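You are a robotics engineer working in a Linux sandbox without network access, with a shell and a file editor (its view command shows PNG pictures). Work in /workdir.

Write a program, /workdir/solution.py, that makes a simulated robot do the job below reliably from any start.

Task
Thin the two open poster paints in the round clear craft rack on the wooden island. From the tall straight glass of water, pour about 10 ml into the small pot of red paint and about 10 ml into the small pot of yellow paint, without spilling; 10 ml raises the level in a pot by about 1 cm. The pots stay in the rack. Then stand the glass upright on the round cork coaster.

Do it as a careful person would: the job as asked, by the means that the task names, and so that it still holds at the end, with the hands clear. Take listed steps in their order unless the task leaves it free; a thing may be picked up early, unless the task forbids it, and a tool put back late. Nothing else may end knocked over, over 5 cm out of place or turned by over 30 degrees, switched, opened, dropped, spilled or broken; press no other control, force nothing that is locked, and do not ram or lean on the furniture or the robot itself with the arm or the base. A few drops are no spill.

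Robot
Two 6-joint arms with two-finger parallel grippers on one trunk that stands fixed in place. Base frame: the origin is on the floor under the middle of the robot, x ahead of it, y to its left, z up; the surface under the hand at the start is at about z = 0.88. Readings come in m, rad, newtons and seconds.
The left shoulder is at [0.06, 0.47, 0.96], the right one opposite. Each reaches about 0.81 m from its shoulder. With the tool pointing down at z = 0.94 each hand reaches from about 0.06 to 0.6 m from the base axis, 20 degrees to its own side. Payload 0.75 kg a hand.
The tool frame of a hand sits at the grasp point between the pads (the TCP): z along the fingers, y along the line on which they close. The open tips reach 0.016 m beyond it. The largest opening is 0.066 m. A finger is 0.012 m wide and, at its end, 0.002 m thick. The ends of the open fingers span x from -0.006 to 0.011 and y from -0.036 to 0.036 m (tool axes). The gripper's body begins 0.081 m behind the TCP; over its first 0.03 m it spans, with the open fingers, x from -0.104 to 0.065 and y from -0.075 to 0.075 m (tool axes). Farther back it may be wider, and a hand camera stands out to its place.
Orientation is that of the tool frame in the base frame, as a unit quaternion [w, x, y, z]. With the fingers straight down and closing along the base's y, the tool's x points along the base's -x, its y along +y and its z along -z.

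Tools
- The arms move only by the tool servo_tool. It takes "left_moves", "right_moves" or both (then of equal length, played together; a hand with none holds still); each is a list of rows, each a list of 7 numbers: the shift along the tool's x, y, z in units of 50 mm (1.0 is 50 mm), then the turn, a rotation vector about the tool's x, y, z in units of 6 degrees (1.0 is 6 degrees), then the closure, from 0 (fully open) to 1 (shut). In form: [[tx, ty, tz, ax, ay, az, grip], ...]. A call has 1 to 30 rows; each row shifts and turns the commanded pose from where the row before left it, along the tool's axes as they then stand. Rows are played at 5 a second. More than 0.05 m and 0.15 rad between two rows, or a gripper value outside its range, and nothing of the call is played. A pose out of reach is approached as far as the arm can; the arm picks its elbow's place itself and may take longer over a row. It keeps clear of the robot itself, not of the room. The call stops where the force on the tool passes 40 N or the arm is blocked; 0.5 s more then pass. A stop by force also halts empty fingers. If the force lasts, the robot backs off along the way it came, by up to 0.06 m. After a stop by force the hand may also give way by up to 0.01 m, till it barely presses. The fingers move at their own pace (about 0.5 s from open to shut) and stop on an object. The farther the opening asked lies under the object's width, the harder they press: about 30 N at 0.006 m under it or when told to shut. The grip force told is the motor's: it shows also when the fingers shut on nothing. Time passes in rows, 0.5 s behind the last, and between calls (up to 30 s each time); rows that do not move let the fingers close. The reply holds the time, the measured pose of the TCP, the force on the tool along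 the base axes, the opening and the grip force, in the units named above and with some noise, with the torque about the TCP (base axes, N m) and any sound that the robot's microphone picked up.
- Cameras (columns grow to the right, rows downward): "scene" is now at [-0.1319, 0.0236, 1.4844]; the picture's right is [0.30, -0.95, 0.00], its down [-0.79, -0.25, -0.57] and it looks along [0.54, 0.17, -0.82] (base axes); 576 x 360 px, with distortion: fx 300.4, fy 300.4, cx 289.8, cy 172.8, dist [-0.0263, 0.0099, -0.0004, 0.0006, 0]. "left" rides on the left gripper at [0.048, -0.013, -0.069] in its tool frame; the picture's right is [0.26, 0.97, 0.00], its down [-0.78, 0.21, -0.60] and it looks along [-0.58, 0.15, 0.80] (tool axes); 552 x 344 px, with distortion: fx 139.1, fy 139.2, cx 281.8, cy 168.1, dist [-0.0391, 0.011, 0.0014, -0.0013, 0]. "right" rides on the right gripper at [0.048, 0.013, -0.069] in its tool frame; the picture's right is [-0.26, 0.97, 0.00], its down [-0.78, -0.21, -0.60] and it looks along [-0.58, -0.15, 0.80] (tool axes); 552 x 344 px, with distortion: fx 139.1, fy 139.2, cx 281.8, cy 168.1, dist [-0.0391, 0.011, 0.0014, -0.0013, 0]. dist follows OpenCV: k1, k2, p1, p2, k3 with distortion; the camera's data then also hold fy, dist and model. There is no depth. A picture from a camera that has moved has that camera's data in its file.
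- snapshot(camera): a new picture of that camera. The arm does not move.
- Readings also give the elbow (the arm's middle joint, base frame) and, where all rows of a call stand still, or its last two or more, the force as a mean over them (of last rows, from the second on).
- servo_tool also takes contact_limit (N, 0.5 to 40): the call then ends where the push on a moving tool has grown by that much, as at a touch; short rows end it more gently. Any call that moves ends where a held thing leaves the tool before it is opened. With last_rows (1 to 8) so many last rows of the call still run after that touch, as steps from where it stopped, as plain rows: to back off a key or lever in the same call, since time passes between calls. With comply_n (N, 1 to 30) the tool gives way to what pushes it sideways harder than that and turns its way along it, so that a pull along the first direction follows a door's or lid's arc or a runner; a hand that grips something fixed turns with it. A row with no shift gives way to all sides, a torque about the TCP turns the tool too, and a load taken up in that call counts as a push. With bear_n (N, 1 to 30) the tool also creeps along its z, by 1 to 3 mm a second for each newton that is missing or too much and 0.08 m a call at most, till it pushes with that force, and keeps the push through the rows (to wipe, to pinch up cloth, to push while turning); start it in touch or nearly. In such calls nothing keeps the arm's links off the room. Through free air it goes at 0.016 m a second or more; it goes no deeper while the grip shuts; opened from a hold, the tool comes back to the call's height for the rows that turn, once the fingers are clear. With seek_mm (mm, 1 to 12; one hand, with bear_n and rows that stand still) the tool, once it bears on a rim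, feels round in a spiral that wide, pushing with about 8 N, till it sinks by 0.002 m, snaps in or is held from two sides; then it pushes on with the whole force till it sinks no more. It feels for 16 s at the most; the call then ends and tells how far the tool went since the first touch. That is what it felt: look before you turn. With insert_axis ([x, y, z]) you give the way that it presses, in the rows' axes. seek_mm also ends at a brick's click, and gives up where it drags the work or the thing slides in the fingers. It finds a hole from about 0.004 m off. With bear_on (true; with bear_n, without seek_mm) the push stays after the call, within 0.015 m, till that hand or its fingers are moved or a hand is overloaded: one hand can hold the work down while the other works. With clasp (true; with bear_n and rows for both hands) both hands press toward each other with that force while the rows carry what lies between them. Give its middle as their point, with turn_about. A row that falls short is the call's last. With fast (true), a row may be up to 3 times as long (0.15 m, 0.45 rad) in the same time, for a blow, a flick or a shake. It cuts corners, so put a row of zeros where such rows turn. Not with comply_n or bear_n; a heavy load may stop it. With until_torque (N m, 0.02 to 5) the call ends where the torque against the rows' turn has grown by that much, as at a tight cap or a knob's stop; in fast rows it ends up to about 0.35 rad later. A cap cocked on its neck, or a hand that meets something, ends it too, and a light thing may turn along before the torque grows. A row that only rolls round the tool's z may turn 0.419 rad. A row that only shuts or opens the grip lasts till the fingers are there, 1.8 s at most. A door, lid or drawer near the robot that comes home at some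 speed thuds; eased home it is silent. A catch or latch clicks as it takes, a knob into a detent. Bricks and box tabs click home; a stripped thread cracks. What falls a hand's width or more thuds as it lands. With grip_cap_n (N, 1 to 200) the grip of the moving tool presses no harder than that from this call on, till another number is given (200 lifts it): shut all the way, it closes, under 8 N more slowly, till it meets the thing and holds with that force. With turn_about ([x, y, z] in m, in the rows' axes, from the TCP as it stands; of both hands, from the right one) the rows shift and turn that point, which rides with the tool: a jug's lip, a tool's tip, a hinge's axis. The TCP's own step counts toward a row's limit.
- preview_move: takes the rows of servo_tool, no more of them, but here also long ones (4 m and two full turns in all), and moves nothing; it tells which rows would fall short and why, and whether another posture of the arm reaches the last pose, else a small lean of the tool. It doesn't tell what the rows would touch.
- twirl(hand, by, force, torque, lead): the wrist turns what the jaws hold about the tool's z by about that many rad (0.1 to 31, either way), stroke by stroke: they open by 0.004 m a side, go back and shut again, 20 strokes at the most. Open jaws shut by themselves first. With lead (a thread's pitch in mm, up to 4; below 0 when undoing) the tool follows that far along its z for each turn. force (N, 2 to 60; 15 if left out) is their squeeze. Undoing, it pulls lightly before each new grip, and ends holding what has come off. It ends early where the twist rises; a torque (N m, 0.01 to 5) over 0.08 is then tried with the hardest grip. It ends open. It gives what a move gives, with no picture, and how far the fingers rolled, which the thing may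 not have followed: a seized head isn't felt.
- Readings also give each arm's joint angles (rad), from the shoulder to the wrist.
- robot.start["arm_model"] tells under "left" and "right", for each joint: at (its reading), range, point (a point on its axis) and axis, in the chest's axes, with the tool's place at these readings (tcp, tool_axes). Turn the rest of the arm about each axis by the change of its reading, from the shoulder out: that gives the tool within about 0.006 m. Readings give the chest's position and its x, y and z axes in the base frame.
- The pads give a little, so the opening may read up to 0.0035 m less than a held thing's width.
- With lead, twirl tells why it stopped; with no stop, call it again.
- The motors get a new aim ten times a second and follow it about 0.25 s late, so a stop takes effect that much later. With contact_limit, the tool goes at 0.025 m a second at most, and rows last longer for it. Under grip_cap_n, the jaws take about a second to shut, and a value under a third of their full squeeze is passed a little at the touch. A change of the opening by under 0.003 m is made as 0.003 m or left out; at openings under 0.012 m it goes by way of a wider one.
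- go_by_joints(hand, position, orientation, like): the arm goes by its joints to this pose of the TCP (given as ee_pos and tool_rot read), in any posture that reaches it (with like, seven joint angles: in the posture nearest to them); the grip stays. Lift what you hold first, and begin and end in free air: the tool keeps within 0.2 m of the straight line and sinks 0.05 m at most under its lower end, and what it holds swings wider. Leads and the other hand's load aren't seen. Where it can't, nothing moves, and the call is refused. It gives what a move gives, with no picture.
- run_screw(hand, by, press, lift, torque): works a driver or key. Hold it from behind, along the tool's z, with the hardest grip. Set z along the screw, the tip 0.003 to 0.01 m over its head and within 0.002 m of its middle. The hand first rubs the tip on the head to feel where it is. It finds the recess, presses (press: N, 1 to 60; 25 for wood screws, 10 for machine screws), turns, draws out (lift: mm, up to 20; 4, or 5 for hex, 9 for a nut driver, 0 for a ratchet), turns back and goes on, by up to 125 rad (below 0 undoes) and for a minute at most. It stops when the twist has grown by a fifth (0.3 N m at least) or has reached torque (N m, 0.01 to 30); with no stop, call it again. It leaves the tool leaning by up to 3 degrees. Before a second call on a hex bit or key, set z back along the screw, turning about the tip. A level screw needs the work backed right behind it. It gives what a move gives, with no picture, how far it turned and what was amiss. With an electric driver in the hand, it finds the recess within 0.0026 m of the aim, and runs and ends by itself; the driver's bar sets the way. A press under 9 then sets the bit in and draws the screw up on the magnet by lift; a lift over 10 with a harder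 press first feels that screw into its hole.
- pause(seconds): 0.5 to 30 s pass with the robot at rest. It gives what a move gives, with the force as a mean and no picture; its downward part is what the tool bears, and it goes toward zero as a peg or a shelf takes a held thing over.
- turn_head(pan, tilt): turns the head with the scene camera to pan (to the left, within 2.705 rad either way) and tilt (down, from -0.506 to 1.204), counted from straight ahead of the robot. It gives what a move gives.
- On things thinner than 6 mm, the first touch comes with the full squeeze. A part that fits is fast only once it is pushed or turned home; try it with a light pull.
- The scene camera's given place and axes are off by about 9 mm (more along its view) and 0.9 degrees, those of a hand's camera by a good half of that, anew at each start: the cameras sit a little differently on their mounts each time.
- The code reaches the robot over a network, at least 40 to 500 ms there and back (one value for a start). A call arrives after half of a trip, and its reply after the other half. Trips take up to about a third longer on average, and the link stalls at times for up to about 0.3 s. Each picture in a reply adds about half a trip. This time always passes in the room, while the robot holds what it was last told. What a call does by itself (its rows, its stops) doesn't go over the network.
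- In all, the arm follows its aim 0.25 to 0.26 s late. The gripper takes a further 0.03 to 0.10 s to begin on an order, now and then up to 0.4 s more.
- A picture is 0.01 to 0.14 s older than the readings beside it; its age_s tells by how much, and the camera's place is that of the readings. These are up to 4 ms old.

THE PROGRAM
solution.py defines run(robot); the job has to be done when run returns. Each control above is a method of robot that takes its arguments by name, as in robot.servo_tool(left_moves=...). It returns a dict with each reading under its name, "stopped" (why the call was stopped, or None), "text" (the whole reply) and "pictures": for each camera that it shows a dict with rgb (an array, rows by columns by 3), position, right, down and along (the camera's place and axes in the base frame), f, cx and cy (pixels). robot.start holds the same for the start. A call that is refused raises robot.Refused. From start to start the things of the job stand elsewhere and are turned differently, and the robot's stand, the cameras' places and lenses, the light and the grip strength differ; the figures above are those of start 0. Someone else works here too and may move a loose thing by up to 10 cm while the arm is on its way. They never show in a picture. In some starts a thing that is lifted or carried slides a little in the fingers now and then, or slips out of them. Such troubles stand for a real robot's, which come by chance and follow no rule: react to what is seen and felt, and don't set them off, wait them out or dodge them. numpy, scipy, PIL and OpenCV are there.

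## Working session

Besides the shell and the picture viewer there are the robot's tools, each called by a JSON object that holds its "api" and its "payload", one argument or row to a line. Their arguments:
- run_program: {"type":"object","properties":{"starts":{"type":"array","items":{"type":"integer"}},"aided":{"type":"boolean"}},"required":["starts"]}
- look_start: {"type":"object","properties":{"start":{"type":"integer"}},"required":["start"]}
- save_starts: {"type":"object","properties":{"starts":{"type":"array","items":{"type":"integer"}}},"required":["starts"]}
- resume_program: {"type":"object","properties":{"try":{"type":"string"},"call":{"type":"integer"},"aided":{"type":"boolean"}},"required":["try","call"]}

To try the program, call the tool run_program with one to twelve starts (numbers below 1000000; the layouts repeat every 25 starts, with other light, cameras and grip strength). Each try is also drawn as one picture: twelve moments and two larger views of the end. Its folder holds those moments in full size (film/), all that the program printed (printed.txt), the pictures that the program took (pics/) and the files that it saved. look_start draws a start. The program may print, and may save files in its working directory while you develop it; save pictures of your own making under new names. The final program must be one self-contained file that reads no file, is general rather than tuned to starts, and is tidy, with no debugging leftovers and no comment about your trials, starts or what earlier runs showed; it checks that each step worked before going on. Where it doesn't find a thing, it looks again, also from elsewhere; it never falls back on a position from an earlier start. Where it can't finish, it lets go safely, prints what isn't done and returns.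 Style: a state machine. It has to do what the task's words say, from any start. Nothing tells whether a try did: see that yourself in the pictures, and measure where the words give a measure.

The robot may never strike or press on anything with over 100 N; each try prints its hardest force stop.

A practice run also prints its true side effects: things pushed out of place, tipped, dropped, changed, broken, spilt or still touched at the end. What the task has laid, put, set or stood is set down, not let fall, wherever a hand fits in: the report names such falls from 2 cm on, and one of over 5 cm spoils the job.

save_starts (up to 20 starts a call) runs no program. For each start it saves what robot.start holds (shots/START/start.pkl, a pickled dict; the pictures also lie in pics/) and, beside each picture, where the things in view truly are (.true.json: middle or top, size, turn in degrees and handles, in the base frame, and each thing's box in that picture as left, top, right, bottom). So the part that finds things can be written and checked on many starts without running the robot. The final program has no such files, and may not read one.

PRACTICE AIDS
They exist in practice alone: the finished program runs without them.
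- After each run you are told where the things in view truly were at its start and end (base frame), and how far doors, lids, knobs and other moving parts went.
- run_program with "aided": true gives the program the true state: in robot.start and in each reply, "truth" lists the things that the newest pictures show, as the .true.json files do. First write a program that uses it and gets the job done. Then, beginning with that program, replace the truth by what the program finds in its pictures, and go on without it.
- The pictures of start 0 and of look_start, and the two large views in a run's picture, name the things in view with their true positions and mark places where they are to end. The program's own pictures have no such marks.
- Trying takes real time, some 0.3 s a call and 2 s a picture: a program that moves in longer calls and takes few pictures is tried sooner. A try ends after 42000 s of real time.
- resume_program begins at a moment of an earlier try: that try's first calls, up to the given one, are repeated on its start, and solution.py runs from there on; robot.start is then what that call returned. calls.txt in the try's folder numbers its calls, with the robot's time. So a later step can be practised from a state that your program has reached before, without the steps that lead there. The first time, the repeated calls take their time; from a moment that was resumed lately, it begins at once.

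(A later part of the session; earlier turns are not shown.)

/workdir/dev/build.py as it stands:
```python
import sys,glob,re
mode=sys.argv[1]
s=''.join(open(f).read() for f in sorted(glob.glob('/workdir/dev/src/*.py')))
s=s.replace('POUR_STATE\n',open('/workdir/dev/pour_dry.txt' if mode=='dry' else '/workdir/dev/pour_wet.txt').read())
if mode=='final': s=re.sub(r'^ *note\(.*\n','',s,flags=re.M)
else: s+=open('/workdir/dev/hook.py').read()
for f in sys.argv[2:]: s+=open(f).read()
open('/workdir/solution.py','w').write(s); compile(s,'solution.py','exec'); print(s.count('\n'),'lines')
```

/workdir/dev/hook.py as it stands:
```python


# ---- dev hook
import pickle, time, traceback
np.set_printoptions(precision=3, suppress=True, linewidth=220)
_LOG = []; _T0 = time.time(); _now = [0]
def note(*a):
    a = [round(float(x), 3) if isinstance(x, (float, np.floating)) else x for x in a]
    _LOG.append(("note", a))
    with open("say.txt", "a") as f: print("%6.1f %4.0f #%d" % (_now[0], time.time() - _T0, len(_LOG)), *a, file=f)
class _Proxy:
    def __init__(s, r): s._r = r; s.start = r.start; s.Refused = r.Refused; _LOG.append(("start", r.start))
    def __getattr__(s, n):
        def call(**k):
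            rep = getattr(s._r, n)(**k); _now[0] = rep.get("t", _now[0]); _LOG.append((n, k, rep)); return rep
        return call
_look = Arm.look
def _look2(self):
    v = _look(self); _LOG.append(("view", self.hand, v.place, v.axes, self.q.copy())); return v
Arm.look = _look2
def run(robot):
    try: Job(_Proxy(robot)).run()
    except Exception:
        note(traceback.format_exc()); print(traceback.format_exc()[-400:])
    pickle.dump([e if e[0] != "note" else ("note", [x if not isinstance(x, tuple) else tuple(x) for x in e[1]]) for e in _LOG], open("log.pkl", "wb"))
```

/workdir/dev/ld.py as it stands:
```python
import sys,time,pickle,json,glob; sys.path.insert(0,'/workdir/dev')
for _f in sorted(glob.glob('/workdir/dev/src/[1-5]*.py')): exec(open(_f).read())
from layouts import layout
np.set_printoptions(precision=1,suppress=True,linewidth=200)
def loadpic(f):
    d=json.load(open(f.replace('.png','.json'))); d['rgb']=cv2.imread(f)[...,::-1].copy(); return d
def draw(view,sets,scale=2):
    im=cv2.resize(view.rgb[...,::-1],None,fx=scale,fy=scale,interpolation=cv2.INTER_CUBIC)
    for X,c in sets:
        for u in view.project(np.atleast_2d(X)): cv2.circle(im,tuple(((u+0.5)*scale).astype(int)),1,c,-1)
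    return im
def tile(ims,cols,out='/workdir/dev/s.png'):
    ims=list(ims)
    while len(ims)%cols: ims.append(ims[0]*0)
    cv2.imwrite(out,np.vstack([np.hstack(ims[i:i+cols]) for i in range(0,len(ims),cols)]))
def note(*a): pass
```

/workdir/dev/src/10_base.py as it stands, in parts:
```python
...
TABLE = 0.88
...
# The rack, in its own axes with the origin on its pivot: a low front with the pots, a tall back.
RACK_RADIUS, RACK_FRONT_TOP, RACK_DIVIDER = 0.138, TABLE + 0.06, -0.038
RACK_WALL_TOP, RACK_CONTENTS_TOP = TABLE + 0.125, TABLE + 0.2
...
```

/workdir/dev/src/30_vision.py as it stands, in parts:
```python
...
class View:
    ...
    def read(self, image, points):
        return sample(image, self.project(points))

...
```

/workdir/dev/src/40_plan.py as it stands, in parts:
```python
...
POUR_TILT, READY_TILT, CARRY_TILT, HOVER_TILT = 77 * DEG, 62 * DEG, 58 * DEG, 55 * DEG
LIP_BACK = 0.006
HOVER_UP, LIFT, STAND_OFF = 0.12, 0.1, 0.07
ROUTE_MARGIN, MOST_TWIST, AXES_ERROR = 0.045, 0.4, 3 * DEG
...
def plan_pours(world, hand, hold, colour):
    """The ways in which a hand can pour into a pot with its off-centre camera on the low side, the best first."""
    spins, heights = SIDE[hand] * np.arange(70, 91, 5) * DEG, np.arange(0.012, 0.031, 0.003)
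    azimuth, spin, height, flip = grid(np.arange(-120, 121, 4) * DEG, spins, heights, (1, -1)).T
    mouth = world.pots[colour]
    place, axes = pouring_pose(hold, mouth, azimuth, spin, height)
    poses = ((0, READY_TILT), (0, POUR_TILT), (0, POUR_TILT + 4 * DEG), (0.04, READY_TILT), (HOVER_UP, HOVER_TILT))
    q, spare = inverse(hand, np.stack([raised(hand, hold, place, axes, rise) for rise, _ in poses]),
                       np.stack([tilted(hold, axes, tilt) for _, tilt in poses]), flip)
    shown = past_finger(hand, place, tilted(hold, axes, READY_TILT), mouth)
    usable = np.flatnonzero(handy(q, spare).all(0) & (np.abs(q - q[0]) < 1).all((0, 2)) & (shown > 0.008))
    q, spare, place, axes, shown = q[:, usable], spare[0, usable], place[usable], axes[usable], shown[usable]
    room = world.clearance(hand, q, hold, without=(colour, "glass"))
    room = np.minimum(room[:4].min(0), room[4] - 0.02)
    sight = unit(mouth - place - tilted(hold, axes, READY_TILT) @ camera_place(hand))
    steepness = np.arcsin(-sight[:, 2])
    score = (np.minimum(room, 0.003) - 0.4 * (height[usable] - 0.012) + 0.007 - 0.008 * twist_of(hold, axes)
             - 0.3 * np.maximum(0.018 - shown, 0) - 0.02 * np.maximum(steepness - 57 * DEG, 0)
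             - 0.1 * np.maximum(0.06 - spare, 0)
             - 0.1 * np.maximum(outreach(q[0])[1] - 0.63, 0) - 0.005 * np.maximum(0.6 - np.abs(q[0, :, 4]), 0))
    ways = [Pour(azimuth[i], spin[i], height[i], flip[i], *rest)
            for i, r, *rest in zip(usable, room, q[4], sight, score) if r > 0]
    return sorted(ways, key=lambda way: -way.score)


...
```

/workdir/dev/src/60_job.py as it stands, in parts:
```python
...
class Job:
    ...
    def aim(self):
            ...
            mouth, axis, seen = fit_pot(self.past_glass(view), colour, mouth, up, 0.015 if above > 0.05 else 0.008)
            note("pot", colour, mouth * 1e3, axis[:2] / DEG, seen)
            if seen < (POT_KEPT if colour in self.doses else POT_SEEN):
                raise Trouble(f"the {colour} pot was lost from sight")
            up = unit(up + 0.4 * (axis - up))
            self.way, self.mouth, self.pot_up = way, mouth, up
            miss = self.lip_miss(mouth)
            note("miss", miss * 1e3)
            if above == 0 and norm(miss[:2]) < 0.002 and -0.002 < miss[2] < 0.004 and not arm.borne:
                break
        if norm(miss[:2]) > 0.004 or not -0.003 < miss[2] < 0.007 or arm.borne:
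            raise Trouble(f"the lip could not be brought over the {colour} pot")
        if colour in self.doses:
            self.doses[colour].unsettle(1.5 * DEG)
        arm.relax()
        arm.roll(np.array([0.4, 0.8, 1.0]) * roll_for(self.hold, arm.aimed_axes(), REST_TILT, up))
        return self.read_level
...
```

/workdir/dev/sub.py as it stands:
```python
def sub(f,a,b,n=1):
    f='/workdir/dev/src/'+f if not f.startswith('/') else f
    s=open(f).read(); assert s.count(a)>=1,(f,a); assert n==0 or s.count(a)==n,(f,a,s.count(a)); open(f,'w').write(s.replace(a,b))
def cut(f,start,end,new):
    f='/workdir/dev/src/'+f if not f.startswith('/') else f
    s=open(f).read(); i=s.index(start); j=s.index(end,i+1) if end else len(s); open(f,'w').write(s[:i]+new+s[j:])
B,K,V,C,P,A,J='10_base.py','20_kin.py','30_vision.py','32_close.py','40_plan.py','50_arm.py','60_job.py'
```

```bash
cd /workdir/dev; cat hl.py; cat src/45_dose.py; sed -n 205,330p src/60_job.py
```

```text
import sys; a=sys.argv[1:]; sys.argv=['x']
exec(open('/workdir/dev/ld.py').read())
def world_of(s):
    L=layout(s); w=World({c:at_height(L[c],POT_TOP) for c in('red','yellow')},0.0); w.coaster=at_height(L['coaster'],COASTER_TOP); return w
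if __name__=='__main__':
  for s in range(25):
    w=world_of(s); out='%2d'%s
    for c in('red','yellow'):
        best={h:(plan_pours(w,h,USUAL_HOLD,c) or [None])[0] for h in SIDE}
        h=max(SIDE,key=lambda h:(best[h].score+0.004*(h=='right')) if best[h] else -1); way=best[h]
        place,axes=pouring_pose(USUAL_HOLD,w.pots[c],way.azimuth,way.spin,way.height)
        pts=np.vstack([hand_points(h,3),glass_points(USUAL_HOLD)]); nh=len(hand_points(h)); rows=[]
        for t in(62,77,81):
            A=tilted(USUAL_HOLD,axes,t*DEG); P=place+pts@A.T; d=w.distance(P,(c,'glass')); e=d-AXES_ERROR*norm(pts); i=e.argmin()
            rows.append((e[i],t,d[i],'hand' if i<nh else 'glass',pts[i]*1e3,(P[i]-w.pots[c])*1e3))
        e,t,d,k,p,r=min(rows,key=lambda r:r[0])
        out+=' | %s %s az%4.0f sp%3.0f h%2.0f room %.1f (%.1f) t%d %s %s at %s'%(c[0],h[0],way.azimuth/DEG,abs(way.spin)/DEG,way.height*1e3,e*1e3,d*1e3,t,k,p.round().astype(int) if k=='hand' else '',r.round().astype(int))
    print(out)
# ---------------------------------------------------------------- dosing, in millilitres and millimetres

DOSE, MOST_DOSE, ENOUGH, ENOUGH_UNSEEN, TOO_MUCH = 10.0, 11.0, 8.8, 8.0, 13.5
LEAST_PORTION, MOST_PORTION = 1.2, 3.0
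ML_PER_MM, TILT_PER_ML = 1.05, 0.14 * DEG
REST_TILT, LAST_PEAK = 66.5 * DEG, 86 * DEG
STEP_WHEN_DRY, STEP_WHEN_HIDDEN = 1.8 * DEG, 0.6 * DEG
GUESSES = 8000


def bell(x, width):
    return np.exp(-0.5 * (x / width) ** 2) / (2.5 * width)


def edge_fit(depth, room, spread, lost_at):
    """How well a reading of the dark band's end fits a liquid that stands `room` under the mouth.

    Once the pot's neck hides the liquid's edge a false one shows, and from a room of `lost_at` on none at all.
    """
    lost = np.interp(room, [lost_at - 1, lost_at + 1], [0.85, 0.005])
    if depth is None:
        return lost
    true, false = bell(1e3 * depth - room, spread), bell(1e3 * depth - np.maximum(room + 1.5, 4.4), 1.4)
    return (1 - lost) * (true + np.interp(room, [2.5, 5.5], [0.95, 0.05]) * (false - true)) + 0.003


class Dose:
    """How much water a pot has got, and how far to tip the glass for the next portion.

    A trickle scatters in drops, so the water goes in short gushes: the glass is tipped to a peak
    and straight back. A gush grows with how far the peak lies beyond the tilt at which the glass
    begins to run. That tilt is unknown, and the pot's neck hides the last third of the rise, so
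    many guesses are carried along and those that fit the pictures are kept (a particle filter).
    """

    def __init__(self, dry):
        self.dry, self.peak, self.rng = dry, 70.5 * DEG, np.random.default_rng(0)
        self.span = 2.7 * DEG * np.exp(self.noise(0.3))
        self.onset = (78 + self.noise(3.2)) * DEG - self.span
        self.shade_gone_at = 11.9 + self.noise(0.7)
        self.amounts, self.level = np.zeros(GUESSES), dry

    def noise(self, width):
        return width * self.rng.normal(size=GUESSES)

    def given(self):
        return self.amounts.mean()

    def enough(self):
        """A level that has risen out of sight is near the brim, so less is risked then."""
        return self.given() > (ENOUGH if self.level.depth else ENOUGH_UNSEEN)

    def right(self):
        return self.enough() and self.given() < TOO_MUCH

    def over(self):
        return self.enough() or self.peak > LAST_PEAK

    def portions(self, peak):
        """What a peak gives, by each of the guesses and with the scatter from one gush to the next."""
        beyond = np.maximum(peak + self.noise(0.3 * DEG) - self.onset - TILT_PER_ML * self.amounts, 0)
        return 2.3 * (beyond / self.span) ** 1.8 * np.exp(self.noise(0.2))

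    def unsettle(self, angle):
        """The glass has been moved, so its tilt is known less well than before."""
        self.onset = self.onset + self.noise(angle)

    def read(self, level):
        """Keeps the guesses that fit a reading.

        Clouded water hides the wall up to the level. Clear water looks lighter than the bare paint
        did, a thin layer of it reads too high, and the wall shows through it and pales only by degrees.
        """
        amounts, dry, self.level = self.amounts, self.dry, level
        room = 1e3 * dry.depth - amounts / ML_PER_MM
        bent = np.interp(amounts, [0, 0.3, 5], [0, -0.35, 0.3])
        seen_through = (0.07 + 0.9 * dry.shade) * np.clip((self.shade_gone_at - amounts) / 7, 0, 1)
        clear = edge_fit(level.depth, room + bent, np.where(amounts < 0.1, 0.3, 0.6), -1.0)
        clear = clear * (bell(level.shade - seen_through, 0.035 + 0.07 * seen_through) + 0.05)
        clouded = edge_fit(level.depth, room - 0.2, 0.5, 2.5)
        clouded = clouded * (bell(level.shade - 0.075 * np.maximum(room - 3, 0), 0.04) + 0.05)
        clearness = np.interp(level.surface - dry.surface + 2 * level.unevenness, [0.12, 0.22], [0.01, 0.99])
        fit = clouded + clearness * (clear - clouded)
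        kept = self.rng.choice(GUESSES, GUESSES, p=fit / fit.sum())
        self.span, self.onset, self.shade_gone_at, self.amounts = (
            guesses[kept] for guesses in (self.span, self.onset, self.shade_gone_at, amounts))

    def next_peak(self):
        """The greatest tilt that is unlikely to overfill the pot. Each gush loses a few drops, so none is made tiny."""
        wanted = min(DOSE - self.given(), MOST_PORTION)
        highest = self.peak + np.interp(self.given(), [0.5, 6], [STEP_WHEN_DRY, STEP_WHEN_HIDDEN])
        for peak in np.arange(highest, REST_TILT + DEG, -0.1 * DEG):
            portions = self.portions(peak)
            safe = np.percentile(self.amounts + portions, 95) < MOST_DOSE
            if portions.mean() < (wanted if safe else LEAST_PORTION):
                break
        return peak

    def tip(self, peak):
        """Counts the gush of a peak, and returns the tilts that make it, one for each row."""
        self.peak = peak
        self.unsettle(np.where(self.rng.random(GUESSES) < 0.04, 1.2, 0.2) * DEG)
        self.amounts = self.amounts + self.portions(peak)
        return np.r_[np.arange(peak, REST_TILT, -2.1 * DEG)[::-1], np.arange(peak, REST_TILT, -6 * DEG), REST_TILT]


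        if world.coaster is None:
            self.stale = True
            raise Trouble("the coaster was not found")
        former = self.back_to_table()
        stance = self.setting_stance(world.coaster)
        self.go(arm, stance.above, former)
        expected, world.coaster = world.coaster, self.sight_coaster()
        if norm(world.coaster - expected) > 0.04:
            return self.set_on_coaster
        arm.settle(*self.upright_pose(world.coaster + 0.05 * UP, stance.azimuth), tries=1)
        self.follow_coaster(0.03)
        for last in (False, False, True):
            foot = self.lower(world.coaster, stance)
            world.coaster = at_height(world.coaster, foot[2])
            self.follow_coaster(0.025)
            note("touch", (world.coaster - foot) * 1e3)
            if last or norm(world.coaster - foot) < 0.008:
                break
            arm.glide(arm.place + 0.03 * UP, arm.axes)
        spot, score = find_coaster_below(self.let_go(stance), world.glass, 0.06)
        note("placed", (spot - world.glass) * 1e3, score)
        if score < CORK_SEEN or norm(spot - world.glass) > 0.016:
            raise Trouble("the glass does not stand on the coaster's middle")
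        self.on_coaster = True
        return self.finish

    def recover(self):
        """Backs away from whatever went wrong and starts again from a fresh look."""
        self.back_away()
        if self.hold is None:
            return self.survey
        self.check_hold()
        return self.survey if self.stale else self.choose

    def give_up(self):
        """Stands the glass on the table, if it is still held."""
        for _ in range(3):
            try:
                self.back_away()
                if self.hold is not None:
                    self.set_on_table(self.arm.hand)
                break
            except self.mishaps as trouble:
                print(f"give_up: {trouble}")
        return self.finish

    def finish(self):
        """Takes the hands away and tells what is not done."""
        for arm in self.arms.values():
            try:
                if self.hold is None or arm is not self.arm:
                    self.park(arm)
            except self.mishaps as trouble:
                print(f"finish: {trouble}")
        undone = [f"the {colour} paint has not got about 10 ml" for colour in ("red", "yellow")
                  if colour not in self.doses or not self.doses[colour].right()]
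        undone += [] if self.on_coaster else ["the glass is not on the coaster"]
        print("Not done: " + "; ".join(undone) if undone else "Both paints are thinned; the glass is on the coaster.")

    # ------------------------------------------------------------ choices

    def hold_serves(self):
        return (fit_to_pour if self.to_thin else fit_to_carry)(self.hold)

    def pourer(self, colour):
        """The hand for a pot: the right one, which also reaches the coaster, unless the left does far better."""
        if colour not in self.pourers:
            scores = {hand: max((way.score for way in plan_pours(self.world, hand, USUAL_HOLD, colour)), default=-1)
                      for hand in SIDE}
            note("pourer", colour, scores)
            if max(scores.values()) == -1:
                self.stale = True
                raise Trouble(f"neither arm reaches the {colour} pot")
            left_holds = self.hold is not None and self.arm.hand == "left"
            scores["right"] += 0.003 if left_holds else 0.004
            self.pourers[colour] = max(SIDE, key=lambda hand: scores[hand] - 0.003 * self.setbacks[hand, colour])
        return self.pourers[colour]

    def stance_score(self, hand, foot, hold=USUAL_HOLD):
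        return max((way.score for way in plan_stances(self.world, hand, hold, foot)), default=-1)

    def taking_stance(self):
        """The stance for taking the glass that leaves the wrist wound the right way for the pours to come."""
        arm = self.arm
        pours = [plan_pours(self.world, arm.hand, USUAL_HOLD, colour) for colour in self.to_thin
                 if self.pourer(colour) == arm.hand]

        def worth(stance):
            total = stance.score - 0.001 * effort(arm.q, stance.before)
            for ways in pours:
                total += max((way.score - 0.002 * effort(stance.above, way.hover) for way in ways[:40]
                              if same_winding(stance.above, way.hover)), default=-0.03)
            return total

        stances = plan_stances(self.world, arm.hand, USUAL_HOLD, self.world.glass)
        if not stances:
            raise Trouble("the glass cannot be reached")
        note("stance", max(stances, key=worth))
        return max(stances, key=worth)

    def bare_place(self, taker):
        """A place on the table where the glass can be set down and then be taken by the hand `taker`.

        It lies near where the glass stood, well in from the table's edge and, since each arm has
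        errors of its own, well within the other arm's reach: the more so if that arm has missed it before.
        """
        arm, world = self.arm, self.world
        home, spots = self.home + world.offset, self.bare + world.offset
        inland = spots[:, 0].min(initial=home[0] + 0.03) + 0.035
        clear = (spots[:, 0] < world.pivot[0] + 0.03) & (spots[:, 1] < world.pivot[1])
        clear &= (norm((spots - world.pivot)[:, :2]) > RACK_RADIUS + 0.065) & (norm(spots - shoulder(taker)) < 0.71)
        if world.coaster is not None:
            clear &= norm((spots - world.coaster)[:, :2]) > COASTER_RADIUS + 0.06

        def worth(spot):
            outward = unit(across(spot - shoulder(taker), UP)) * (1 + self.setbacks[taker])
            short = sum(self.stance_score(taker, spot + more * outward) < 0.01 for more in (0.012, 0.024, 0.036))
            return (min(self.stance_score(arm.hand, spot, self.hold), self.stance_score(taker, spot))
                    - 0.005 * short * (taker != arm.hand) - 0.2 * max(inland - spot[0], 0) - 0.01 * norm(spot - home))

        spot = max([home, *spots[clear][::clear.sum() // 70 + 1]], key=worth)
        note("relay", spot, worth(spot), clear.sum())
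        if worth(spot) < -0.025:
            self.stale = True
            raise Trouble("no bare place on the table can be reached")
        return spot
```

```bash
cd /workdir/dev; cat src/50_arm.py; time python hl.py
```

```text
# ---------------------------------------------------------------- moving an arm

TOUCH_FORCE = 6.5  # Newtons upward: more than the joints' friction alone makes of the reading.


class Arm:
    """One arm with its camera.

    The joints are soft and stick: each stays anywhere in a band round its aim and is dragged
    along by the band's edge. Aims are set off by these bands, and the readings correct them.
    """

    def __init__(self, robot, hand):
        self.robot, self.hand = robot, hand
        self.grip, self.drift = 0.0, np.zeros(6)
        self.read(robot.start)
        self.aim = self.q
        seen = View(robot.start["pictures"][hand])
        self.mount = View(seen.picture, (seen.place - self.place) @ self.axes, seen.axes @ self.axes)
        self.fingers, self.calibrated = None, False

    def read(self, reply):
        self.q = np.delete(np.array(reply[self.hand + "_joint angles"], float), 2)
        self.place, self.axes = forward(self.hand, self.q)[:2]
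        self.gap = reply[self.hand + "_finger_gap"]
        self.borne = reply[self.hand + "_ft_force"][2] > TOUCH_FORCE

    def band(self, q):
        """Middle and half width of each joint's band. The shoulder's grow with its load."""
        elbow, tool = outreach(q)
        middle, half = np.zeros(q.shape) + self.drift, np.zeros(q.shape) + [0.0035, 0.007, 0.0065, 0.004, 0.004, 0.005]
        middle[..., 1] += 0.04 * elbow + (0.022 + 0.018 * self.grip) * tool - 0.009
        half[..., 1] += 0.017 * elbow + (0.014 + 0.005 * self.grip) * tool
        return middle, half

    def solve(self, place, axes):
        """The posture for a tool pose that is nearest to the present one."""
        postures = [inverse(self.hand, place, axes, flip)[0] for flip in (1, -1)]
        postures = [self.q + (q - self.q + np.pi) % (2 * np.pi) - np.pi for q in postures]
        return min(postures, key=lambda q: np.abs(q - self.q).sum())

    def play(self, aims):
        """Sends up to 30 aims as rows of the servo tool."""
        before = self.q
        places, axes = forward(self.hand, np.vstack([self.aim, aims]))[:2]
        shifts = np.einsum("nji,nj->ni", axes[:-1], np.diff(places, axis=0))
        turns = turn_vector(np.swapaxes(axes[:-1], 1, 2) @ axes[1:])
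        rows = np.column_stack([shifts / 0.05, turns / (6 * DEG), np.full(len(aims), self.grip)])
        reply = self.robot.servo_tool(**{self.hand + "_moves": rows.tolist()})
        self.read(reply)
        self.aim = self.solve(places[-1], axes[-1])
        note("play", self.hand, len(aims), self.q, (self.q - self.aim) * 1e3, self.gap, reply["stopped"])
        if reply["stopped"]:
            self.aim, self.drift = self.q, np.zeros(6)
            raise Trouble(f"the {self.hand} arm was stopped: {reply['stopped']}")
        middle, half = self.band(self.q)
        place, axes = forward(self.hand, self.aim + middle)[:2]
        astray = norm(self.place - place) > 0.06 or norm(turn_vector(self.axes.T @ axes)) > 0.2
        if astray or "out of reach" in reply["text"]:
            self.aim = self.q - middle
            raise Trouble(f"the {self.hand} arm fell short of its aim")
        if not self.borne:
            off, moved = self.q - self.aim - middle, np.sign(self.q - before) * (np.abs(self.q - before) > 0.0025)
            unexplained = np.where(moved, off + moved * half, off - np.clip(off, -half, half))
            self.drift = np.clip(self.drift + unexplained, -0.06, 0.06)

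    def follow(self, posture_at, pace):
        """Moves along a path given as a function of 0..1, starting and ending gently. Pace 1 is a brisk move.

        Joints that are to move first take up their play.
        """
        q = posture_at(np.linspace(0, 1, 21))
        if ((q[-1] < JOINT_LOW + 0.03) | (q[-1] > JOINT_HIGH - 0.03)).any():
            raise Trouble(f"the {self.hand} arm would run into a joint's stop")
        places, axes = forward(self.hand, q)[:2]
        need = max(norm(np.diff(places, axis=0)).max() / 0.03, np.abs(np.diff(q, axis=0)).max() / 0.13,
                   norm(turn_vector(np.swapaxes(axes[:-1], 1, 2) @ axes[1:])).max() / 0.11) * 20 * 1.5 / pace
        pieces = int(need // 27) + 1
        s = np.linspace(0, 1, max(3, int(np.ceil(need / pieces))) + 1)[1:]
        for piece in range(pieces):
            path = posture_at((piece + s * s * (3 - 2 * s)) / pieces)
            (middle, half), way = self.band(path), path[-1] - self.q
            aims = np.where(np.abs(way) > 0.002, path - middle + np.sign(way) * half,
                            path - self.q + self.aim - middle + self.band(self.q)[0])
            first = min(int(norm(np.diff(forward(self.hand, np.stack([self.aim, aims[0]]))[0], axis=0))[0] / 0.03), 3)
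            self.play(np.vstack([np.linspace(self.aim, aims[0], first + 2)[1:-1], aims]))

    def travel(self, route, pace=1.0):
        """Goes through postures on straight lines in joint space."""
        for goal in route:
            start = self.q
            self.follow(lambda s: start + np.outer(s, goal - start), pace)
            if np.abs(self.q - goal).max() > 0.4:
                raise Trouble(f"the {self.hand} wrist took another posture than planned")

    def glide(self, place, axes, pace=0.3):
        """Moves the tool to a pose on a straight line."""
        start, start_axes, rotation = self.place, self.axes, turn_vector(self.axes.T @ axes)
        self.follow(lambda shares: np.array([self.solve(start + s * (place - start), start_axes @ turn(s * rotation))
                                             for s in shares]), pace)

    def settle(self, place, axes, tries=3, pace=0.3):
        """Glides to a pose and corrects what the joints leave over."""
        for _ in range(tries):
            if norm(self.place - place) < 0.0015 and norm(turn_vector(self.axes.T @ axes)) < 0.015:
                break
            self.glide(place, axes, pace)

    def aimed_axes(self):
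        """The tool's axes as they would be if the last joint stood at its aim."""
        return forward(self.hand, np.r_[self.q[:5], self.aim[5]])[1]

    def roll(self, angles):
        """Turns the last joint alone through angles, one for each row, counted from its aim."""
        self.play(self.aim + np.outer(angles, [0, 0, 0, 0, 0, SIDE[self.hand]]))

    def relax(self):
        """Sets the aims to the middle of their bands, so that the joints do not creep."""
        self.play(np.r_[(self.q - self.band(self.q)[0])[:5], self.aim[5]][None])

    def set_grip(self, closure):
        self.grip = closure
        self.play(np.tile(self.aim, (4, 1)))

    def in_tool(self, view):
        return View(view.picture, self.mount.place, self.mount.axes)

    def look(self):
        """A new picture of the hand's camera. The first one, with open fingers, corrects the camera's mount."""
        picture = self.robot.snapshot(camera=self.hand)["pictures"][self.hand]
        if not self.calibrated:
            self.mount, self.calibrated = fit_mount(View(picture, self.mount.place, self.mount.axes)), True
            self.fingers = finger_mask(self.mount)
            note("mount", self.hand, self.mount.place * 1e3)
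        return View(picture, self.place + self.axes @ self.mount.place, self.mount.axes @ self.axes.T, self.fingers)


 0 | r l az  -4 sp 70 h15 room 3.2 (5.2) t77 hand [  9 -33  16] at [-39  -5   0] | y r az   4 sp 75 h15 room 2.3 (4.3) t81 hand [ 9 33 16] at [-41   8   0]
 1 | r l az  -4 sp 70 h15 room 3.2 (5.2) t77 hand [  9 -33  16] at [-39  -5   0] | y r az   4 sp 75 h15 room 2.3 (4.3) t81 hand [ 9 33 16] at [-41   8   0]
 2 | r l az  -4 sp 70 h18 room 4.1 (6.0) t77 hand [ -1 -33  16] at [-48  -3   2] | y r az   4 sp 75 h15 room 2.3 (4.3) t81 hand [ 9 33 16] at [-41   8   0]
 3 | r l az  -4 sp 70 h15 room 3.2 (5.2) t77 hand [  9 -33  16] at [-39  -5   0] | y r az   4 sp 75 h15 room 2.3 (4.3) t81 hand [ 9 33 16] at [-41   8   0]
 4 | r r az -96 sp 75 h18 room 4.1 (10.0) t62 glass  at [  8 134 -40] | y r az   4 sp 75 h15 room 2.3 (4.3) t81 hand [ 9 33 16] at [-41   8   0]
 5 | r l az  -4 sp 70 h15 room 3.2 (5.2) t77 hand [  9 -33  16] at [-39  -5   0] | y r az   4 sp 75 h15 room 2.3 (4.3) t81 hand [ 9 33 16] at [-41   8   0]
 6 | r l az  -4 sp 70 h15 room 3.2 (5.2) t77 hand [  9 -33  16] at [-39  -5   0] | y r az   4 sp 75 h15 room 2.3 (4.3) t81 hand [ 9 33 16] at [-41   8   0]
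 7 | r r az -64 sp 75 h18 room 3.3 (6.8) t77 hand [ 25  53 -33] at [-38  -6   2] | y r az   4 sp 75 h15 room 2.3 (4.3) t81 hand [ 9 33 16] at [-41   8   0]
 8 | r r az -96 sp 75 h18 room 4.1 (10.0) t62 glass  at [  8 134 -40] | y r az   4 sp 75 h15 room 2.3 (4.3) t81 hand [ 9 33 16] at [-41   8   0]
 9 | r r az -64 sp 75 h18 room 3.3 (6.8) t77 hand [ 25  53 -33] at [-38  -6   2] | y r az   4 sp 75 h15 room 2.3 (4.3) t81 hand [ 9 33 16] at [-41   8   0]
10 | r l az  -4 sp 70 h15 room 3.2 (5.2) t77 hand [  9 -33  16] at [-39  -5   0] | y r az   4 sp 75 h15 room 2.3 (4.3) t81 hand [ 9 33 16] at [-41   8   0]
11 | r r az -68 sp 75 h18 room 3.8 (7.3) t77 hand [ 25  53 -33] at [-39  -3   2] | y r az   4 sp 75 h15 room 2.3 (4.3) t81 hand [ 9 33 16] at [-41   8   0]
12 | r r az -96 sp 75 h18 room 4.1 (10.0) t62 glass  at [  8 134 -40] | y r az   4 sp 75 h15 room 2.3 (4.3) t81 hand [ 9 33 16] at [-41   8   0]
13 | r l az  -4 sp 70 h15 room 3.2 (5.2) t77 hand [  9 -33  16] at [-39  -5   0] | y r az   4 sp 75 h15 room 2.3 (4.3) t81 hand [ 9 33 16] at [-41   8   0]
14 | r l az  -4 sp 75 h12 room 2.6 (4.5) t77 hand [  9 -33  16] at [-39  -9  -2] | y r az   4 sp 75 h15 room 2.3 (4.3) t81 hand [ 9 33 16] at [-41   8   0]
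15 | r l az  -4 sp 70 h15 room 3.2 (5.2) t77 hand [  9 -33  16] at [-39  -5   0] | y r az   4 sp 75 h15 room 2.3 (4.3) t81 hand [ 9 33 16] at [-41   8   0]
16 | r l az  -4 sp 70 h15 room 3.2 (5.2) t77 hand [  9 -33  16] at [-39  -5   0] | y r az   4 sp 75 h15 room 2.3 (4.3) t81 hand [ 9 33 16] at [-41   8   0]
17 | r l az  12 sp 80 h24 room 3.0 (5.7) t62 hand [-14 -47 -20] at [-43  16   2] | y r az   4 sp 75 h15 room 2.3 (4.3) t81 hand [ 9 33 16] at [-41   8   0]
18 | r r az -92 sp 75 h18 room 4.1 (10.0) t62 glass  at [ -2 134 -40] | y r az   4 sp 75 h15 room 2.3 (4.3) t81 hand [ 9 33 16] at [-41   8   0]
19 | r l az  -4 sp 70 h15 room 3.2 (5.2) t77 hand [  9 -33  16] at [-39  -5   0] | y r az   4 sp 75 h15 room 2.3 (4.3) t81 hand [ 9 33 16] at [-41   8   0]
20 | r r az -84 sp 75 h18 room 4.1 (10.0) t62 glass  at [-20 133 -40] | y r az   4 sp 75 h15 room 2.3 (4.3) t81 hand [ 9 33 16] at [-41   8   0]
21 | r l az  -4 sp 70 h15 room 3.2 (5.2) t77 hand [  9 -33  16] at [-39  -5   0] | y r az   4 sp 75 h15 room 2.3 (4.3) t81 hand [ 9 33 16] at [-41   8   0]
22 | r l az  20 sp 75 h18 room 3.2 (5.2) t62 hand [  9 -33  16] at [-24 -24   9] | y r az   0 sp 80 h18 room 2.5 (6.0) t77 hand [ 25  53 -33] at [-11 -33  -1]
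23 | r r az -84 sp 75 h18 room 4.1 (10.0) t62 glass  at [-20 133 -40] | y r az   4 sp 75 h15 room 2.3 (4.3) t81 hand [ 9 33 16] at [-41   8   0]
24 | r l az   4 sp 70 h18 room 2.7 (7.8) t77 hand [ 63 -23 -72] at [19 60 53] | y l az  76 sp 70 h12 room 2.7 (4.6) t77 hand [  9 -33  16] at [ -1 -39  -3]
real	1m8.219s
user	0m58.129s
sys	0m8.731s
```

```bash
cd /workdir/dev; cp -r src src_ctx17; cp pour_wet.txt pour_wet_040.txt; python - <<'E'
exec(open('sub.py').read())
sub(B,"0.138, TABLE + 0.06, -0.038","0.138, TABLE + 0.056, -0.038")
sub(P,"np.arange(0.012, 0.031, 0.003)","np.array(LIP_HEIGHTS)")
sub(P,"LIP_BACK = 0.006\n","LIP_BACK, LIP_HEIGHTS = 0.006, (0.011, 0.013, 0.015, 0.017, 0.02, 0.023, 0.026, 0.03)\n")
sub(J,"-0.002 < miss[2] < 0.004 and not arm.borne","-0.002 < miss[2] < 0.0025 and not arm.borne")
E
time python hl.py
```

```text
 0 | r l az  -4 sp 70 h11 room 3.2 (5.2) t77 hand [  9 -33  16] at [-39  -5  -4] | y r az   4 sp 75 h13 room 3.9 (5.6) t81 glass  at [-34  21  17]
 1 | r l az  -4 sp 70 h11 room 3.2 (5.2) t77 hand [  9 -33  16] at [-39  -5  -4] | y r az   4 sp 75 h13 room 3.9 (5.6) t81 glass  at [-34  21  17]
 2 | r l az  -4 sp 70 h13 room 3.1 (5.1) t77 hand [ -1 -33  16] at [-48  -3  -3] | y r az   8 sp 70 h11 room 2.5 (7.7) t77 hand [ 63  23 -72] at [ 31 -55  46]
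 3 | r l az  -4 sp 70 h11 room 3.2 (5.2) t77 hand [  9 -33  16] at [-39  -5  -4] | y r az   4 sp 75 h13 room 3.9 (5.6) t81 glass  at [-34  21  17]
 4 | r r az-100 sp 80 h17 room 3.1 (9.1) t62 glass  at [ 22 133 -41] | y r az   4 sp 75 h13 room 3.9 (5.6) t81 glass  at [-34  21  17]
 5 | r l az  -4 sp 70 h11 room 3.2 (5.2) t77 hand [  9 -33  16] at [-39  -5  -4] | y r az   4 sp 75 h13 room 3.9 (5.6) t81 glass  at [-34  21  17]
 6 | r l az  -4 sp 70 h11 room 3.2 (5.2) t77 hand [  9 -33  16] at [-39  -5  -4] | y r az   4 sp 75 h13 room 3.9 (5.6) t81 glass  at [-34  21  17]
 7 | r r az -76 sp 80 h17 room 3.1 (6.6) t81 hand [ 25  53 -33] at [-36   5  -4] | y r az   4 sp 75 h13 room 3.9 (5.6) t81 glass  at [-34  21  17]
 8 | r r az-100 sp 80 h17 room 3.1 (9.1) t62 glass  at [ 22 133 -41] | y r az   4 sp 75 h13 room 3.9 (5.6) t81 glass  at [-34  21  17]
 9 | r l az  -4 sp 70 h11 room 3.2 (5.2) t77 hand [  9 -33  16] at [-39  -5  -4] | y r az   4 sp 75 h13 room 3.9 (5.6) t81 glass  at [-34  21  17]
10 | r l az  -4 sp 70 h11 room 3.2 (5.2) t77 hand [  9 -33  16] at [-39  -5  -4] | y r az   4 sp 75 h13 room 3.9 (5.6) t81 glass  at [-34  21  17]
11 | r l az  -4 sp 70 h11 room 3.2 (5.2) t77 hand [  9 -33  16] at [-39  -5  -4] | y r az   4 sp 75 h13 room 3.9 (5.6) t81 glass  at [-34  21  17]
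12 | r r az-100 sp 80 h17 room 3.1 (9.1) t62 glass  at [ 22 133 -41] | y r az   4 sp 75 h13 room 3.9 (5.6) t81 glass  at [-34  21  17]
13 | r l az  -4 sp 70 h11 room 3.2 (5.2) t77 hand [  9 -33  16] at [-39  -5  -4] | y r az   4 sp 75 h13 room 3.9 (5.6) t81 glass  at [-34  21  17]
14 | r l az   8 sp 80 h11 room 2.6 (5.4) t77 hand [ 17 -47 -20] at [-25  18  -6] | y r az   4 sp 75 h13 room 3.9 (5.6) t81 glass  at [-34  21  17]
15 | r l az  -4 sp 70 h11 room 3.2 (5.2) t77 hand [  9 -33  16] at [-39  -5  -4] | y r az   4 sp 75 h13 room 3.9 (5.6) t81 glass  at [-34  21  17]
16 | r l az  -4 sp 70 h11 room 3.2 (5.2) t77 hand [  9 -33  16] at [-39  -5  -4] | y r az   4 sp 75 h13 room 3.9 (5.6) t81 glass  at [-34  21  17]
17 | r l az   4 sp 70 h11 room 0.3 (5.4) t62 hand [ 63 -23 -72] at [20 53 64] | y r az   4 sp 75 h13 room 3.9 (5.6) t81 glass  at [-34  21  17]
18 | r r az -96 sp 80 h17 room 3.1 (9.1) t62 glass  at [ 13 134 -41] | y r az   4 sp 75 h13 room 3.9 (5.6) t81 glass  at [-34  21  17]
19 | r l az  -4 sp 70 h11 room 3.2 (5.2) t77 hand [  9 -33  16] at [-39  -5  -4] | y r az   4 sp 75 h13 room 3.9 (5.6) t81 glass  at [-34  21  17]
20 | r r az -88 sp 80 h17 room 3.1 (9.1) t62 glass  at [ -6 134 -41] | y r az   4 sp 75 h13 room 3.9 (5.6) t81 glass  at [-34  21  17]
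21 | r l az  -4 sp 70 h11 room 3.2 (5.2) t77 hand [  9 -33  16] at [-39  -5  -4] | y r az   4 sp 75 h13 room 3.9 (5.6) t81 glass  at [-34  21  17]
22 | r l az   8 sp 80 h17 room 2.1 (8.1) t62 glass  at [-134  -14  -41] | y r az   0 sp 80 h17 room 2.1 (8.1) t62 glass  at [-135   -1  -41]
23 | r r az -88 sp 80 h17 room 3.1 (9.1) t62 glass  at [ -6 134 -41] | y r az   4 sp 75 h13 room 3.4 (9.4) t62 glass  at [-139    2  -40]
24 | r l az   4 sp 70 h13 room 2.3 (7.4) t62 hand [ 63 -23 -72] at [20 53 66] | y l az  84 sp 75 h11 room 2.9 (4.9) t81 hand [  9 -33  16] at [  6 -41  -4]
real	1m21.661s
user	1m7.906s
sys	0m12.175s
```

```bash
cd /workdir/dev; python build.py final; python lint.py; wc -l ../solution.py; diff solution_040.py ../solution.py; cp ../solution.py solution_058.py
```

```text
1768 lines
unused run
attr __doc__
attr __doc__
attr __doc__
attr __doc__
Counter()
[]
1768 ../solution.py
30c30
< RACK_RADIUS, RACK_FRONT_TOP, RACK_DIVIDER = 0.138, TABLE + 0.06, -0.038
---
> RACK_RADIUS, RACK_FRONT_TOP, RACK_DIVIDER = 0.138, TABLE + 0.056, -0.038
667c667
< LIP_BACK = 0.006
---
> LIP_BACK, LIP_HEIGHTS = 0.006, (0.011, 0.013, 0.015, 0.017, 0.02, 0.023, 0.026, 0.03)
839c839
<     spins, heights = SIDE[hand] * np.arange(70, 91, 5) * DEG, np.arange(0.012, 0.031, 0.003)
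---
>     spins, heights = SIDE[hand] * np.arange(70, 91, 5) * DEG, np.array(LIP_HEIGHTS)
1347c1347
<             if above == 0 and norm(miss[:2]) < 0.002 and -0.002 < miss[2] < 0.004 and not arm.borne:
---
>             if above == 0 and norm(miss[:2]) < 0.002 and -0.002 < miss[2] < 0.0025 and not arm.borne:
```

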